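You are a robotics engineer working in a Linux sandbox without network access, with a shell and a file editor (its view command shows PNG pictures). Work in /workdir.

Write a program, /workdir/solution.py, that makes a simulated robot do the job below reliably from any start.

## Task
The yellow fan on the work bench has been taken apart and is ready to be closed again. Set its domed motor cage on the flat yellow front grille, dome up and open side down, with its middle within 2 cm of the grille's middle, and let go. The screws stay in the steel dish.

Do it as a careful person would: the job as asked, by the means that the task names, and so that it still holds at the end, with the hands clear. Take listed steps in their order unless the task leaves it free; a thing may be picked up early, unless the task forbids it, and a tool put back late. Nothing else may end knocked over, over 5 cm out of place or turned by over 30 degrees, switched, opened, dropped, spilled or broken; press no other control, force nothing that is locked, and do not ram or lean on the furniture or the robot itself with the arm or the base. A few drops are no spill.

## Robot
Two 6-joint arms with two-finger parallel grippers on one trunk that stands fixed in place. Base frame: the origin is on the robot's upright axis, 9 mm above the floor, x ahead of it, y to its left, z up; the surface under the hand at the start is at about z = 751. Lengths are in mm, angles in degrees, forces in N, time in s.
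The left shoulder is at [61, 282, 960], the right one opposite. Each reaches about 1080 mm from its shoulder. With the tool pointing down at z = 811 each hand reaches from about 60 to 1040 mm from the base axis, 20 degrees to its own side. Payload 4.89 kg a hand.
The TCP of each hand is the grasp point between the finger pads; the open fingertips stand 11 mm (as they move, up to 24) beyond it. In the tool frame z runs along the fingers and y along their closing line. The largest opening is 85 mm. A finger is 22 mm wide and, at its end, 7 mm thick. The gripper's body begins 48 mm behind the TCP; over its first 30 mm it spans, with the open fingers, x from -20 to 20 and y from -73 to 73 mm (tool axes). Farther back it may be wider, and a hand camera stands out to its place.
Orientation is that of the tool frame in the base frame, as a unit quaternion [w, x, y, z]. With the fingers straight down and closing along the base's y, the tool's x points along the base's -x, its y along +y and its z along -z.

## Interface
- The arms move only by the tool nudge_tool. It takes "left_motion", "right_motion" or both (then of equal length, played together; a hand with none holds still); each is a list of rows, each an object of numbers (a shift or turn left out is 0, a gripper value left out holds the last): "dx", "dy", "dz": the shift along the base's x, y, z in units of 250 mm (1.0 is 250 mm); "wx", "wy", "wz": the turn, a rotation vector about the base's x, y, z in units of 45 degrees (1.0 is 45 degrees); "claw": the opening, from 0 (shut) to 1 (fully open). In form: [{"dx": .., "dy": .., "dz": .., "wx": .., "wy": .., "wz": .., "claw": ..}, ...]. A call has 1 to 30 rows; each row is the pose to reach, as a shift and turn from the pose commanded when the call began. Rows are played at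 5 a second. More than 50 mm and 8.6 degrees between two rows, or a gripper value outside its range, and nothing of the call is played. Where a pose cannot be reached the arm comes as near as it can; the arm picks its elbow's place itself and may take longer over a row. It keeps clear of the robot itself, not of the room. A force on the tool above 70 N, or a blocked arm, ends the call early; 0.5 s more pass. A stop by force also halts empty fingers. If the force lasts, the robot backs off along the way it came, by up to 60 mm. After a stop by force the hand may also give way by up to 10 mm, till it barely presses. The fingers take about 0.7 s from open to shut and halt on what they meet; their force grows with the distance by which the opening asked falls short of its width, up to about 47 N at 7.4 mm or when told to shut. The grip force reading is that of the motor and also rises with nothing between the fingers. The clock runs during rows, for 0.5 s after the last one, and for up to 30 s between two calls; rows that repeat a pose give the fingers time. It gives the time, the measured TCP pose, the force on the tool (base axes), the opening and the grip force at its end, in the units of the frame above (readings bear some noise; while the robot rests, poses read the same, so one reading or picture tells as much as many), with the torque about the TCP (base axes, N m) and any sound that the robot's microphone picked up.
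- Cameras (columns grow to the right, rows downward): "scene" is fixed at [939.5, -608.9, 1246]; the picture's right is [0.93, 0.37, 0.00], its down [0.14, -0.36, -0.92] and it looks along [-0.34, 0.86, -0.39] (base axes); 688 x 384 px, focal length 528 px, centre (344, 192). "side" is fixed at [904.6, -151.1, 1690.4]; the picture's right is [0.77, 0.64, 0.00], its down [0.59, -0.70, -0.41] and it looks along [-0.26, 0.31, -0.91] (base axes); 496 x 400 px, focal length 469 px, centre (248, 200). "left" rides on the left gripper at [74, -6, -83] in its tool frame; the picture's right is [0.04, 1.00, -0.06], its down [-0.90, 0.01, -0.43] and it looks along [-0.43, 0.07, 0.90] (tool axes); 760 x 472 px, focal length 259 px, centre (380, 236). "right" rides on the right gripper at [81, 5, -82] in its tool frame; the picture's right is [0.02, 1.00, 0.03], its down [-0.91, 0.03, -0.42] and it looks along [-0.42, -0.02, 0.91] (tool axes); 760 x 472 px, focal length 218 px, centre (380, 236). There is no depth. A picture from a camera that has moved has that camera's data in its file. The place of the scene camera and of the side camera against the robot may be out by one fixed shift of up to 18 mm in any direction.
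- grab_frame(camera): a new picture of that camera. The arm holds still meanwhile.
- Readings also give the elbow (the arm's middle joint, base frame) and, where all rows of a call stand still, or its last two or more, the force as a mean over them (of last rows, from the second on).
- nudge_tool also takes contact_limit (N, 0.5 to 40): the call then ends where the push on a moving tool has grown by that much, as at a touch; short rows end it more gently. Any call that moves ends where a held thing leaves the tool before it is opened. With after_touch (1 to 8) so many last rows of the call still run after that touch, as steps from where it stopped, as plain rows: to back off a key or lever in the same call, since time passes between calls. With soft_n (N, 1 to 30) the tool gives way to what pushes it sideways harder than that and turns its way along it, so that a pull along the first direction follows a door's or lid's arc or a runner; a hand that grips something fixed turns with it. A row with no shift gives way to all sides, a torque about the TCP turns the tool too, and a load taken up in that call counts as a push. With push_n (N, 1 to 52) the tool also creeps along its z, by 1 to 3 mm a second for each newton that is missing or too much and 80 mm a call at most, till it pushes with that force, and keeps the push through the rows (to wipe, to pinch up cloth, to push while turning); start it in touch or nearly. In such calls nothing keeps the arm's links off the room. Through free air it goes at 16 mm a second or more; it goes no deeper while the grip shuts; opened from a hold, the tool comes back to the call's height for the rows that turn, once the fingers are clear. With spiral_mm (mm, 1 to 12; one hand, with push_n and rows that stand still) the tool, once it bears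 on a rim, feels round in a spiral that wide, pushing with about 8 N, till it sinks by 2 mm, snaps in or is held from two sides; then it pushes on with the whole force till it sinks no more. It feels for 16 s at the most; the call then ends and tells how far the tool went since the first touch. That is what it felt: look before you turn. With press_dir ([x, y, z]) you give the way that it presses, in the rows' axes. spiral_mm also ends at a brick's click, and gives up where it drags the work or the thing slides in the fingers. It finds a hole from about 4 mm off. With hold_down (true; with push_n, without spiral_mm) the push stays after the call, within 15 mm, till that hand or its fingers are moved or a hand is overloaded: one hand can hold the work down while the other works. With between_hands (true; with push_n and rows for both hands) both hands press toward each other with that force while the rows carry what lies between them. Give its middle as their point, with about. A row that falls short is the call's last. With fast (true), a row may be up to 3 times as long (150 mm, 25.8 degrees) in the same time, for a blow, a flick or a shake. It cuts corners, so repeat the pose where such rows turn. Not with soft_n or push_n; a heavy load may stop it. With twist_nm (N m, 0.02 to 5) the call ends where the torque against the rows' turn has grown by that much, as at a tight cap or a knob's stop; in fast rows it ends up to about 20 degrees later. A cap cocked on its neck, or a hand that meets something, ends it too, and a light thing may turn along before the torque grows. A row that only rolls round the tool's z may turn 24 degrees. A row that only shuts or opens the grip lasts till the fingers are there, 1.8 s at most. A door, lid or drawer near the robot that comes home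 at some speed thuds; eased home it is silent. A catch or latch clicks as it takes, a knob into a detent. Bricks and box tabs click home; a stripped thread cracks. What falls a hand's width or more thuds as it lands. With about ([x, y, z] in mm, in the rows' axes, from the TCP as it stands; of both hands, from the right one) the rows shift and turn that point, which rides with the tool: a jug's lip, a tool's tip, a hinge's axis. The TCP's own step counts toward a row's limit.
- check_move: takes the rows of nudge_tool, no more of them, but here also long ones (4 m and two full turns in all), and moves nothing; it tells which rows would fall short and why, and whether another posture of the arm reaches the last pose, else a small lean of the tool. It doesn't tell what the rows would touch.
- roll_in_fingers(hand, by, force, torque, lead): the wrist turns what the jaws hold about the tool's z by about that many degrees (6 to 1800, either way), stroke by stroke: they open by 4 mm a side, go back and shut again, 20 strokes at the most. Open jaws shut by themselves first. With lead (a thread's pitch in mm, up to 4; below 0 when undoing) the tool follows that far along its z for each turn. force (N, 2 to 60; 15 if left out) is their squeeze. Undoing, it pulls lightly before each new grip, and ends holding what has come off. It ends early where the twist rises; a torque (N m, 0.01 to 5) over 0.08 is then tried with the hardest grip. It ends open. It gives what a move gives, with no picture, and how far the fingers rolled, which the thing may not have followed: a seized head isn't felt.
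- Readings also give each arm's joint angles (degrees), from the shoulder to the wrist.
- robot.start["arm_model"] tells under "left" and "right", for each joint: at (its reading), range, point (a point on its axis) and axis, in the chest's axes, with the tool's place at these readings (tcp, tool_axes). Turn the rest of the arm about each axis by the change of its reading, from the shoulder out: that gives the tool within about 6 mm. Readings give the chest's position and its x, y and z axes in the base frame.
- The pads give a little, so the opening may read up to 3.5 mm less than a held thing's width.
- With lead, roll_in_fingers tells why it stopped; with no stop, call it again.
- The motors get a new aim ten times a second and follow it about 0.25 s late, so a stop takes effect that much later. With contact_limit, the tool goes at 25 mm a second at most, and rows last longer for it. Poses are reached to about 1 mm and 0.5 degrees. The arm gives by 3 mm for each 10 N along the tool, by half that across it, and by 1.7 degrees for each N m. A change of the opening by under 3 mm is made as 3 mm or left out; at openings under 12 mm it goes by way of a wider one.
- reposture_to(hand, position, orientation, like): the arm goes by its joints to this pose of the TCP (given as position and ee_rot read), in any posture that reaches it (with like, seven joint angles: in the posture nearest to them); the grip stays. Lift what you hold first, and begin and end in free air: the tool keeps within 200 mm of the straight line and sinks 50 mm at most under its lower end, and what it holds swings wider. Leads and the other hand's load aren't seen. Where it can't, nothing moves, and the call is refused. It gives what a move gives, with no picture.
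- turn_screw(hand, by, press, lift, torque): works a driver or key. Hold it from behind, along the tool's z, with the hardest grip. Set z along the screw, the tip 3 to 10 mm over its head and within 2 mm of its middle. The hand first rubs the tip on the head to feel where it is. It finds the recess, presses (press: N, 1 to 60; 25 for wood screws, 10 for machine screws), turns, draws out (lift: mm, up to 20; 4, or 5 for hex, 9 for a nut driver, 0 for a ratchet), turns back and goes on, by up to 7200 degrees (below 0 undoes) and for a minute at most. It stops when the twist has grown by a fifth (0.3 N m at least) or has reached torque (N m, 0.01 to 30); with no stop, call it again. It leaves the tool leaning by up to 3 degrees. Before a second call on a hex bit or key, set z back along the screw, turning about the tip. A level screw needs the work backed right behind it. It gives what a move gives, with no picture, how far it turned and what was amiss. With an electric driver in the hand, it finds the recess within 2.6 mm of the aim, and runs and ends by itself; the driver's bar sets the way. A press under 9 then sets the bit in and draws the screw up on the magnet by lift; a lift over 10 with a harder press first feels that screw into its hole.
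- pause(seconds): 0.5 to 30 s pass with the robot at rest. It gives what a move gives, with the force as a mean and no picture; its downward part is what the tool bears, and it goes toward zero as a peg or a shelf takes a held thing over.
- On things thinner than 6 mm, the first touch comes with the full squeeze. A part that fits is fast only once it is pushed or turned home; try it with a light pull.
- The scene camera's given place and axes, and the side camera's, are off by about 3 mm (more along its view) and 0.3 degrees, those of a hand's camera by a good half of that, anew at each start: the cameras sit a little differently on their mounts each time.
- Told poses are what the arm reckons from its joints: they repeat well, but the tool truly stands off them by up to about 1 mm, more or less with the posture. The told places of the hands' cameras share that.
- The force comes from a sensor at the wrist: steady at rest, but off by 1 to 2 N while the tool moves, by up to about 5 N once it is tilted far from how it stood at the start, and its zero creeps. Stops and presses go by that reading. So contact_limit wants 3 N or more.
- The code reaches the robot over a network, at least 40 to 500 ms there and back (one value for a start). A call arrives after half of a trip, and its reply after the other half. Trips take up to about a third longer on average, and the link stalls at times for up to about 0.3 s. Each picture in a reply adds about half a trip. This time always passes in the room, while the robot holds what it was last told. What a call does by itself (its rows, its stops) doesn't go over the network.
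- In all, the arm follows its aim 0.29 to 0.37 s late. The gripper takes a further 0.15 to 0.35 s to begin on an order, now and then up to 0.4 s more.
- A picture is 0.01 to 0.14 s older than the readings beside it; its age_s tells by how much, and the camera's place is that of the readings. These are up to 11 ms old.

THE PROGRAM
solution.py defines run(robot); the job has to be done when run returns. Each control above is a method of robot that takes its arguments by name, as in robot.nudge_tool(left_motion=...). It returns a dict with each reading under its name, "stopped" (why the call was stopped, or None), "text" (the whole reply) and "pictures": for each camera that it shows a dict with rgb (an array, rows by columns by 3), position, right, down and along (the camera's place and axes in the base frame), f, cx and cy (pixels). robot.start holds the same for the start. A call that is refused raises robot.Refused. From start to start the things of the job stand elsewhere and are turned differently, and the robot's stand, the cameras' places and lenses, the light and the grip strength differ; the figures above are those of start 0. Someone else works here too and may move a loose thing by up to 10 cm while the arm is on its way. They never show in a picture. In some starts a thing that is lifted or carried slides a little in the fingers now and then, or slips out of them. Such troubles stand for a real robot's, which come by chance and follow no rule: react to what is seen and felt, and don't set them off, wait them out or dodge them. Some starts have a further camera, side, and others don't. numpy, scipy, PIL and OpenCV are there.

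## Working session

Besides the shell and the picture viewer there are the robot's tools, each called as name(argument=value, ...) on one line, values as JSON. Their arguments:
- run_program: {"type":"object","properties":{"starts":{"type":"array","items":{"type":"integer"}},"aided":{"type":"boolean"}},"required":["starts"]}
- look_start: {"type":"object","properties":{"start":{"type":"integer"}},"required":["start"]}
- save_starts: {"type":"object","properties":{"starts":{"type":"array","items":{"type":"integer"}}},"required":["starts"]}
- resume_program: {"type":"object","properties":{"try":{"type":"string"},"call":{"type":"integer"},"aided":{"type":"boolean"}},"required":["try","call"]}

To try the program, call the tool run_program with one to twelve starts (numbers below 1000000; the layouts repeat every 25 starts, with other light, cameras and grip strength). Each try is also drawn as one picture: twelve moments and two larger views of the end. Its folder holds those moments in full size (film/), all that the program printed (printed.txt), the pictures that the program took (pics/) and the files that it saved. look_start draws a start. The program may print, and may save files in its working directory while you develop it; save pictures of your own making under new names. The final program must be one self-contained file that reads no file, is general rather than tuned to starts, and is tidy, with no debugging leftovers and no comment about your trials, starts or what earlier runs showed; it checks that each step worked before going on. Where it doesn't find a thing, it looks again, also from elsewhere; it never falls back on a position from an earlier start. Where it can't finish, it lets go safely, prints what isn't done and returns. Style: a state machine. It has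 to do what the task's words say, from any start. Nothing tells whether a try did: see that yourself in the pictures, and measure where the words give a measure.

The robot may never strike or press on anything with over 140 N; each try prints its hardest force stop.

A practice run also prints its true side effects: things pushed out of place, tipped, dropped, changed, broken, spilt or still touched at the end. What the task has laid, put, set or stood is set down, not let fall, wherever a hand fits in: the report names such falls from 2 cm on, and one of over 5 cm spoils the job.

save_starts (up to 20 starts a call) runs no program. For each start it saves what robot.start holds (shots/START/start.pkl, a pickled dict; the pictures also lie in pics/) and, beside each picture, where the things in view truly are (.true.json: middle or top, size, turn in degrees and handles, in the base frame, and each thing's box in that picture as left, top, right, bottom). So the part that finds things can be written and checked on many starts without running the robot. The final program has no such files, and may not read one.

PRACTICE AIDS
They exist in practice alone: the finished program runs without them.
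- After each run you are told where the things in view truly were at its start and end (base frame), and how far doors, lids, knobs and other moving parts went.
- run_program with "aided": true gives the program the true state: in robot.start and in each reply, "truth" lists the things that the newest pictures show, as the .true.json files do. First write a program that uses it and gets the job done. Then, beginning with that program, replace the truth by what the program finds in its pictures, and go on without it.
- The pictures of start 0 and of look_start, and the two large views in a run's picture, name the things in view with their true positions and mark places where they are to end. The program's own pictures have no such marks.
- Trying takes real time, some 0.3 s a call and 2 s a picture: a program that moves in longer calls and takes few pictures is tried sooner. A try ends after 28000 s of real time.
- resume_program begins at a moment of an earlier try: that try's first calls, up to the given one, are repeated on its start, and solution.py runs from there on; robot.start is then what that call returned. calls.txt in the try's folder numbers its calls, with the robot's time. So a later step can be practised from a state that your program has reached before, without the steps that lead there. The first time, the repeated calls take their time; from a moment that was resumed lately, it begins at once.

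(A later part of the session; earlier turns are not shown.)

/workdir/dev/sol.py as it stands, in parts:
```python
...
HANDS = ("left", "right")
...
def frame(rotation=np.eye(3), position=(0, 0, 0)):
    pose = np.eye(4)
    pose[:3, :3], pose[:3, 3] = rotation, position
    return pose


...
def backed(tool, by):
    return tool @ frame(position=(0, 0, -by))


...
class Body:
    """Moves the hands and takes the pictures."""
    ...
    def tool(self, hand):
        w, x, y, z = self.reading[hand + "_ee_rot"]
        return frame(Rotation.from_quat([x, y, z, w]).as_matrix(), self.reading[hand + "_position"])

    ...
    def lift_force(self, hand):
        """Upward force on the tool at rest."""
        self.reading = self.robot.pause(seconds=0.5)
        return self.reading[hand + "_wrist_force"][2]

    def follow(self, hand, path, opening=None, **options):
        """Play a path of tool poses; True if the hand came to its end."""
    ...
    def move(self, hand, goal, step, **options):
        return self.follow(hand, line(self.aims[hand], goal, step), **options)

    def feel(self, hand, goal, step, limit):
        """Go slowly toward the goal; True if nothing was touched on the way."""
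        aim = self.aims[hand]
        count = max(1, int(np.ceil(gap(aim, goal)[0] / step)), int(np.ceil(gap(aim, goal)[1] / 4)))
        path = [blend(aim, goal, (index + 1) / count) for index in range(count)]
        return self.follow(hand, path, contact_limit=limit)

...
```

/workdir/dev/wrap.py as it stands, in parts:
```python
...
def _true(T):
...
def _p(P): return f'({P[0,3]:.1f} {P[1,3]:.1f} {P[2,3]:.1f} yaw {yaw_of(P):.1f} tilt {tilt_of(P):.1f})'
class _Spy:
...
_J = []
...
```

View /workdir/dev/a.png

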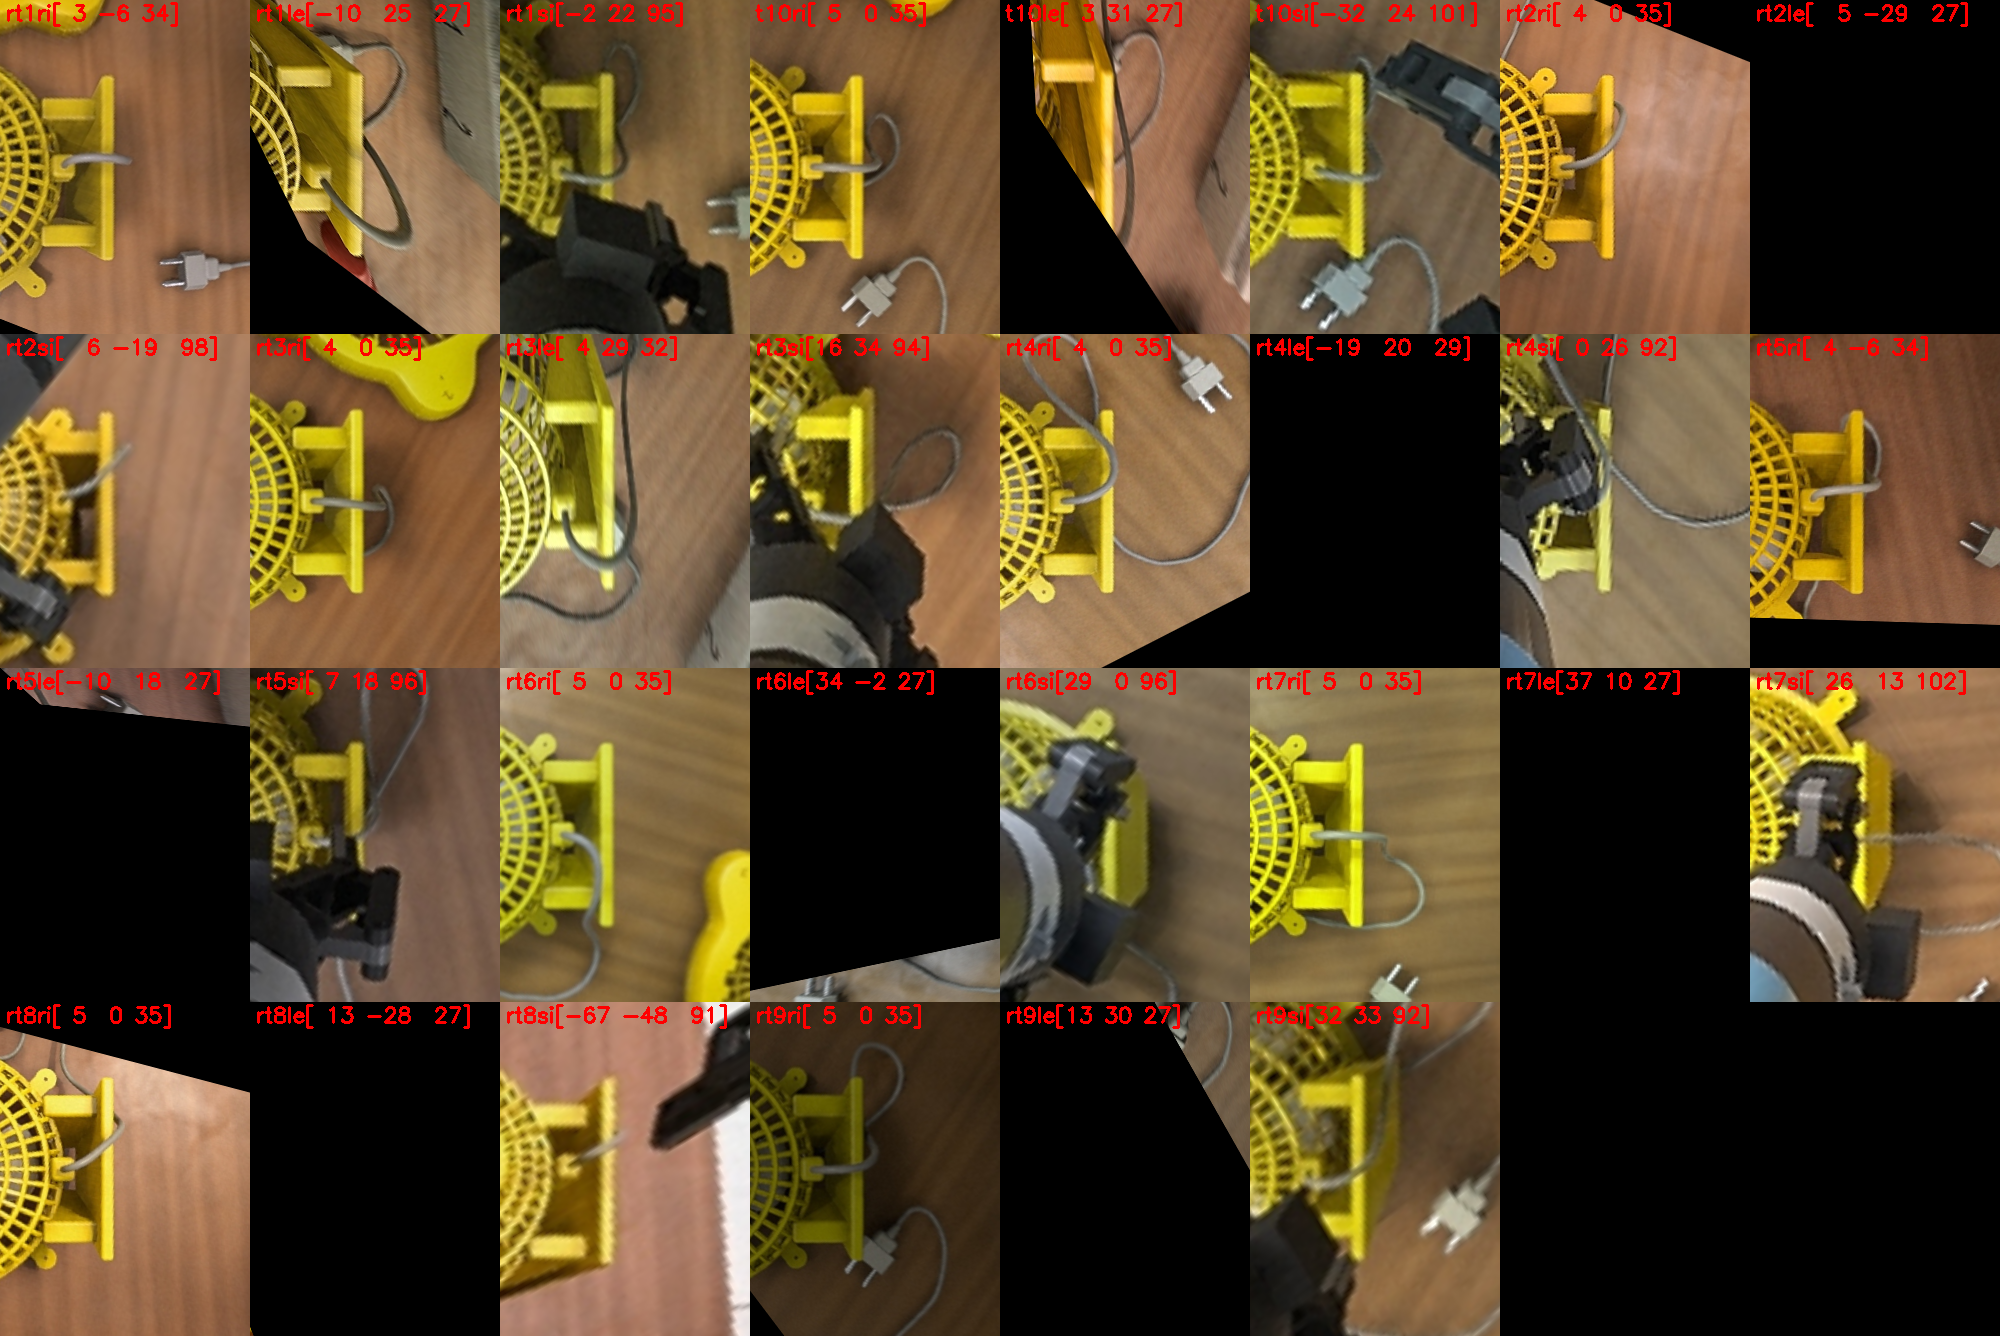

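```bash
cd /workdir && cut -c1-250 runs/007_start10/printed.txt | grep -v plug | sed -n '13,58p'
```

```text
      #7 nudge t=13.4 right n=14 p=[760.9, -196.1, 932.5] F=[-0.5, 1.2, 2.4] T=[-0.25, 0.02, -0.04] w=21.2 roll=-60.5  
      see cage (695.1 -97.5 751.9 yaw -27.8 tilt 0.1) 0.88 err [-0.9  1.5 -0.1] 0.2 true tilt 0.0 cpu 0.4
      see grille (944.0 66.5 751.8 yaw 40.4 tilt 0.1) 0.94 err [-1.   1.5 -0.2] 0.4 true tilt 0.0 cpu 0.4
state: pinch
      #12 nudge t=15.9 right n=1 p=[760.7, -195.5, 932.2] F=[-1.0, 1.1, 2.6] T=[-0.26, -0.02, -0.07] w=21.2 roll=-60.3  
      #13 pause t=17.0 right n=0 p=[760.7, -195.6, 932.2] F=[-0.9, 1.2, 2.4] T=[-0.27, -0.02, -0.06] w=21.2 roll=-60.3  
      #14 nudge t=22.1 right n=21 p=[780.4, -158.6, 861.3] F=[0.1, -0.4, 4.4] T=[-0.14, -0.07, -0.08] w=21.2 roll=-56.9  
      #15 nudge t=23.7 right n=1 p=[780.1, -158.6, 860.0] F=[-0.9, 1.1, 2.4] T=[-0.21, 0.08, -0.05] w=8.1 roll=-56.8  
      #16 pause t=24.9 right n=0 p=[780.2, -158.6, 859.9] F=[-1.1, 1.3, 2.2] T=[-0.21, 0.08, -0.04] w=8.1 roll=-56.8  
state: lift
      #17 nudge t=27.1 right n=7 p=[780.2, -158.2, 903.2] F=[-1.1, 1.0, -3.2] T=[-0.42, -0.41, -0.11] w=8.1 roll=-56.8  
      #18 pause t=28.3 right n=0 p=[780.2, -158.2, 903.1] F=[-0.9, 0.9, -3.4] T=[-0.37, -0.39, -0.09] w=8.1 roll=-56.8  
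      see cage (698.1 -88.4 793.5 yaw -27.7 tilt 0.8) 0.92 err [-1.1  1.6  0.5] 0.3 true tilt 0.6 cpu 1.0
      see grille (944.3 66.5 751.3 yaw 40.4 tilt 0.1) 0.94 err [-0.7  1.5 -0.7] 0.4 true tilt 0.0 cpu 1.0
state: turn
      #23 nudge t=35.5 right n=22 p=[604.0, -143.5, 902.6] F=[-0.3, -1.7, -2.3] T=[0.19, 0.33, 0.14] w=8.1 roll=69.6  
      #24 nudge t=36.7 right n=2 p=[602.2, -140.1, 902.3] F=[0.0, -1.3, -3.3] T=[0.1, 0.34, 0.12] w=8.1 roll=72.8  
state: carry
      #25 nudge t=38.8 right n=6 p=[678.9, -91.5, 902.8] F=[-0.9, -1.9, -2.9] T=[0.15, 0.23, 0.19] w=8.1 roll=73.8  
      see cage (763.7 -30.0 780.6 yaw -139.6 tilt 6.8) 0.94 err [-0.8  1.5  1.5] 0.4 true tilt 6.5 cpu 1.0
      see grille (944.5 66.2 752.0 yaw 40.3 tilt 0.2) 0.97 err [-0.5  1.2 -0. ] 0.3 true tilt 0.0 cpu 1.0
      #30 nudge t=46.0 left n=22 p=[425.6, 498.6, 1101.8] F=[0.2, -0.2, 0.7] T=[0.05, 0.04, -0.01] w=85.3 roll=-35.9  
      #31 nudge t=47.6 left n=4 p=[390.1, 524.9, 1110.5] F=[0.6, -0.4, 0.4] T=[0.08, 0.08, -0.01] w=85.3 roll=-40.7  
      #32 nudge t=51.8 right n=17 p=[848.8, 15.2, 914.2] F=[-0.4, -1.6, -3.5] T=[0.12, 0.31, 0.16] w=8.1 roll=75.7  
state: align
      #33 nudge t=55.9 left n=16 p=[788.7, 329.6, 1087.4] F=[0.0, 0.6, 3.0] T=[0.22, 0.28, -0.09] w=85.3 roll=-28.6  
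      see cage (940.0 70.2 790.3 yaw -139.4 tilt 3.2) 0.88 err [0.7 0.3 1.3] -0.4 true tilt 3.7 cpu 0.6
      see grille (995.6 95.1 753.0 yaw 32.3 tilt 0.0) 0.96 err [-1.4  2.1  1. ] 0.3 true tilt 0.0 cpu 0.6
      #38 nudge t=61.5 left n=16 p=[389.9, 524.7, 1110.3] F=[0.0, -0.3, 0.6] T=[0.07, 0.0, -0.01] w=85.3 roll=-40.6  
      #39 nudge t=63.7 right n=10 p=[879.4, 33.1, 916.8] F=[-0.8, -2.0, -2.7] T=[0.21, 0.32, 0.23] w=8.1 roll=75.9  
  trouble: the arm could not carry the cage as planned
state: put_down
      #40 nudge t=66.5 right n=21 p=[879.1, 33.4, 899.3] F=[0.1, -1.6, -0.6] T=[0.28, 0.27, 0.14] w=8.1 roll=76.0 stopped in row 10 (right hand): the force on the tool changed by as much as was asked; the commanded pose now lies on the row's line, as
state: release
      #41 nudge t=67.9 right n=2 p=[878.7, 33.3, 899.7] F=[-0.4, -1.7, 1.0] T=[0.32, -0.01, 0.19] w=15.7 roll=76.0  
      #42 nudge t=70.5 right n=9 p=[844.4, 66.6, 959.1] F=[-0.6, -1.8, 0.3] T=[0.33, -0.07, 0.2] w=15.7 roll=79.3  
state: inspect
      #43 nudge t=75.8 right n=22 p=[443.9, -456.7, 1090.2] F=[-0.1, 0.3, 0.2] T=[-0.04, 0.0, 0.0] w=85.3 roll=-19.3  
      #44 nudge t=77.8 right n=6 p=[391.0, -527.2, 1107.3] F=[0.3, 0.9, -0.2] T=[-0.1, 0.05, 0.0] w=85.3 roll=-40.9  
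      #45 nudge t=83.2 left n=22 p=[889.7, 95.0, 1062.1] F=[0.3, 0.3, 1.7] T=[-0.01, 0.19, -0.03] w=85.3 roll=-8.7  
      #46 nudge t=84.9 left n=4 p=[923.9, 65.9, 1059.1] F=[-0.1, 0.2, 2.0] T=[0.03, 0.16, 0.0] w=85.3 roll=-8.7  
      #47 nudge t=90.2 right n=22 p=[868.3, -178.8, 1091.1] F=[-1.8, 0.4, 2.8] T=[-0.26, 0.03, -0.16] w=85.3 roll=-20.5  
      see cage (970.8 86.6 774.1 yaw -139.8 tilt 5.4) 0.93 err [-0.9  0.3  1.1] 0.2 true tilt 5.7 cpu 0.9
      see grille (995.3 93.7 753.2 yaw 32.4 tilt 0.0) 0.87 err [-1.7  0.7  1.2] 0.4 true tilt 0.0 cpu 0.9
  the middles are 32.3 mm apart, the axes 25.0 mm; the cage is +0.9 mm over its seat and tilted by 5.4 degrees
state: choose
```

View /workdir/runs/007_start10/film.png

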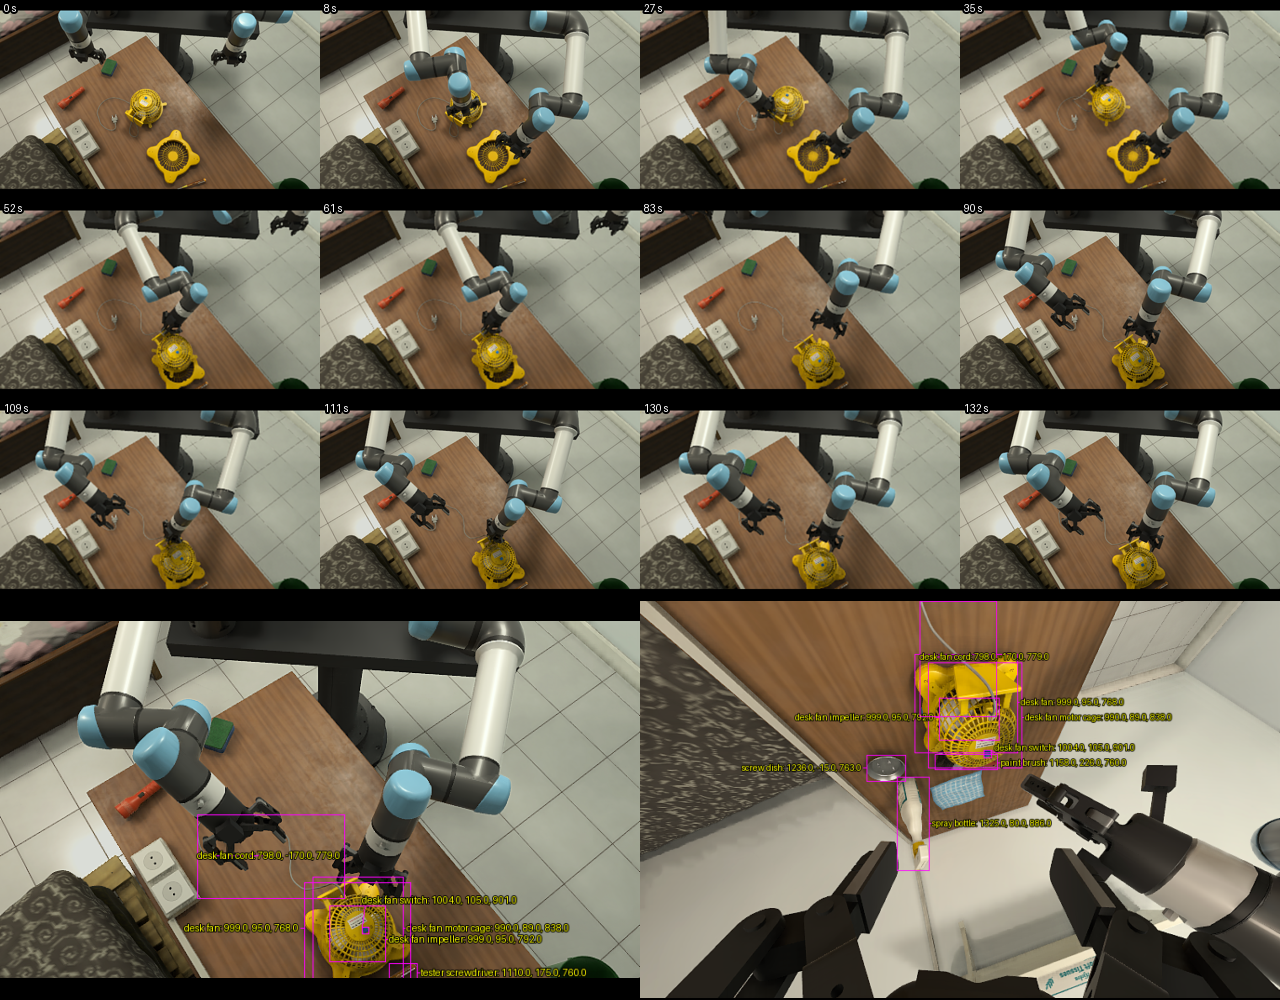

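```bash
cd /workdir && cat > dev/exp_tail.py <<'E'
def run(robot):
    r=_Spy(robot)
    class J: plan=None
    _J[:]=[J]
    b=Body.__new__(Body); b.robot=r; b.reading=robot.start; b.aims={h:b.tool(h) for h in HANDS}
    h='right'
    def show(cam='right'):
        r.T={}; r.grab_frame(camera=cam); T=_true(r.T); print({k:_p(v) for k,v in T.items() if v is not None})
    show()
    C=_true(r.T)['cage']; home=b.aims[h]
    for w,dx in ((15,2.5),(36,12)):
        loose=frame(position=dx*C[:3,0])@home
        b.follow(h,[b.aims[h],loose,loose],w); f0=b.lift_force(h); show()
        ok=b.feel(h,backed(loose,80),4,3); print(ok,f0-b.lift_force(h)); show()
        if ok: break
        b.move(h,loose,5); show()
E
cat dev/sol.py dev/wrap.py dev/exp_tail.py > solution.py
```

```text
(no output)
```

resume_program(try="007_start6", call=45, aided=true)

```text
start 6: the program ran to its end; ended at 96 s after 17 calls; force stops 0; side effects: fan cord is still touched; picture: runs/008_start6/film.png
truly, at the start (base frame, mm): desk fan motor cage middle [664.0, -97.0, 826.0], turned 146.0 degrees; desk fan middle [942.0, 68.0, 772.0], turned -139.0 degrees; desk fan switch middle [656.0, -119.0, 888.0], slid to 0.0 (shut 0.0, open 12.0); desk fan impeller middle [659.0, -104.0, 780.0], turned to 3.5 degrees (shut 0.0, open 360.0); desk fan cord middle [734.0, -206.0, 778.0]; sponge middle [492.0, -297.0, 772.0]; desk fan plug middle [732.0, -272.0, 763.0], turned 51.0 degrees; torch middle [660.0, -466.0, 778.0], turned -27.0 degrees; spares drawer middle [624.0, -78.0, 639.0], slid to 0.0 (shut 0.0, open 320.0)
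truly, at the end (base frame, mm): desk fan motor cage middle [934.0, 64.0, 842.0], turned -50.0 degrees; desk fan middle [943.0, 71.0, 772.0], turned -140.0 degrees; desk fan switch middle [947.0, 82.0, 905.0], slid to 0.0 (shut 0.0, open 12.0); desk fan impeller middle [943.0, 71.0, 796.0], turned to 15.0 degrees (shut 0.0, open 360.0); desk fan cord middle [732.0, -165.0, 798.0]; tester screwdriver middle [1111.0, 94.0, 764.0], turned -77.0 degrees; desk fan plug middle [732.0, -272.0, 763.0], turned 51.0 degrees; spares drawer middle [624.0, -78.0, 639.0], slid to 0.0 (shut 0.0, open 320.0); paint brush middle [1144.0, 238.0, 764.0], turned -69.0 degrees; screw dish middle [1235.0, -8.0, 768.0], turned -139.0 degrees
truly, parts that move: desk fan switch slides from 0 (shut) to 12 (open) mm: 0 at the start, 0 to 0 on the way, 0 at the end; desk fan impeller turns from 0 (shut) to 360 (open) degrees: 3.5 at the start, 2.6 to 15.1 on the way, 15 at the end; spares drawer slides from 0 (shut) to 320 (open) mm: 0 at the start, 0 to 0 on the way, 0 at the end; tool drawer slides from 0 (shut) to 320 (open) mm: 0 at the start, 0 to 0 on the way, 0 at the end
{'cage': '(942.0 68.4 774.0 yaw -138.0 tilt 1.1)', 'grille': '(943.0 68.0 756.0 yaw -139.0 tilt 0.0)'}
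      #2 nudge t=79.1 right n=3 p=[851.5, 8.0, 879.8] F=[1.5, -1.0, -0.5] T=[0.11, 0.09, -0.03] w=15.1 roll=73.9  
{'cage': '(944.6 69.4 773.0 yaw -138.0 tilt 2.1)', 'grille': '(944.0 69.0 756.0 yaw -139.0 tilt 0.0)'}
      #5 nudge t=82.7 right n=21 p=[846.1, 12.5, 892.2] F=[0.5, -2.2, -0.4] T=[0.13, 0.05, -0.03] w=15.1 roll=74.4 stopped in row 6 (right hand): the force on the tool changed by as much as was asked; the commanded pose now lies on the row's line, as far along as the tool got 
False -0.3
{'cage': '(941.8 68.2 773.0 yaw -140.0 tilt 2.4)', 'grille': '(942.0 69.0 756.0 yaw -139.0 tilt 0.0)'}
      #8 nudge t=86.2 right n=5 p=[852.2, 7.0, 880.6] F=[0.7, -1.8, -0.2] T=[0.14, 0.1, 0.0] w=15.1 roll=73.8  
{'cage': '(943.4 69.6 773.0 yaw -140.0 tilt 2.1)', 'grille': '(942.0 69.0 756.0 yaw -139.0 tilt 0.0)'}
      #10 nudge t=88.5 right n=3 p=[844.8, 1.1, 880.5] F=[1.8, -0.3, -0.7] T=[0.05, 0.09, -0.06] w=36.4 roll=73.7  
{'cage': '(945.6 71.4 773.0 yaw -139.0 tilt 2.1)', 'grille': '(946.0 72.0 756.0 yaw -139.0 tilt 0.0)'}
      #13 nudge t=92.3 right n=21 p=[838.9, 7.1, 894.2] F=[0.6, -2.5, -1.8] T=[0.18, 0.18, -0.02] w=36.0 roll=74.3 stopped in row 7 (right hand): the force on the tool changed by as much as was asked; the commanded pose now lies on the row's line, as far along as the tool got 
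False 1.6
{'cage': '(941.8 71.2 773.0 yaw -140.0 tilt 2.4)', 'grille': '(941.0 70.0 756.0 yaw -140.0 tilt 0.0)'}
      #16 nudge t=95.8 right n=5 p=[845.1, 1.1, 881.0] F=[1.9, -1.2, 0.2] T=[0.18, 0.19, -0.03] w=36.4 roll=73.7  
{'cage': '(943.4 72.6 773.0 yaw -140.0 tilt 2.1)', 'grille': '(943.0 71.0 756.0 yaw -140.0 tilt 0.0)'}
```

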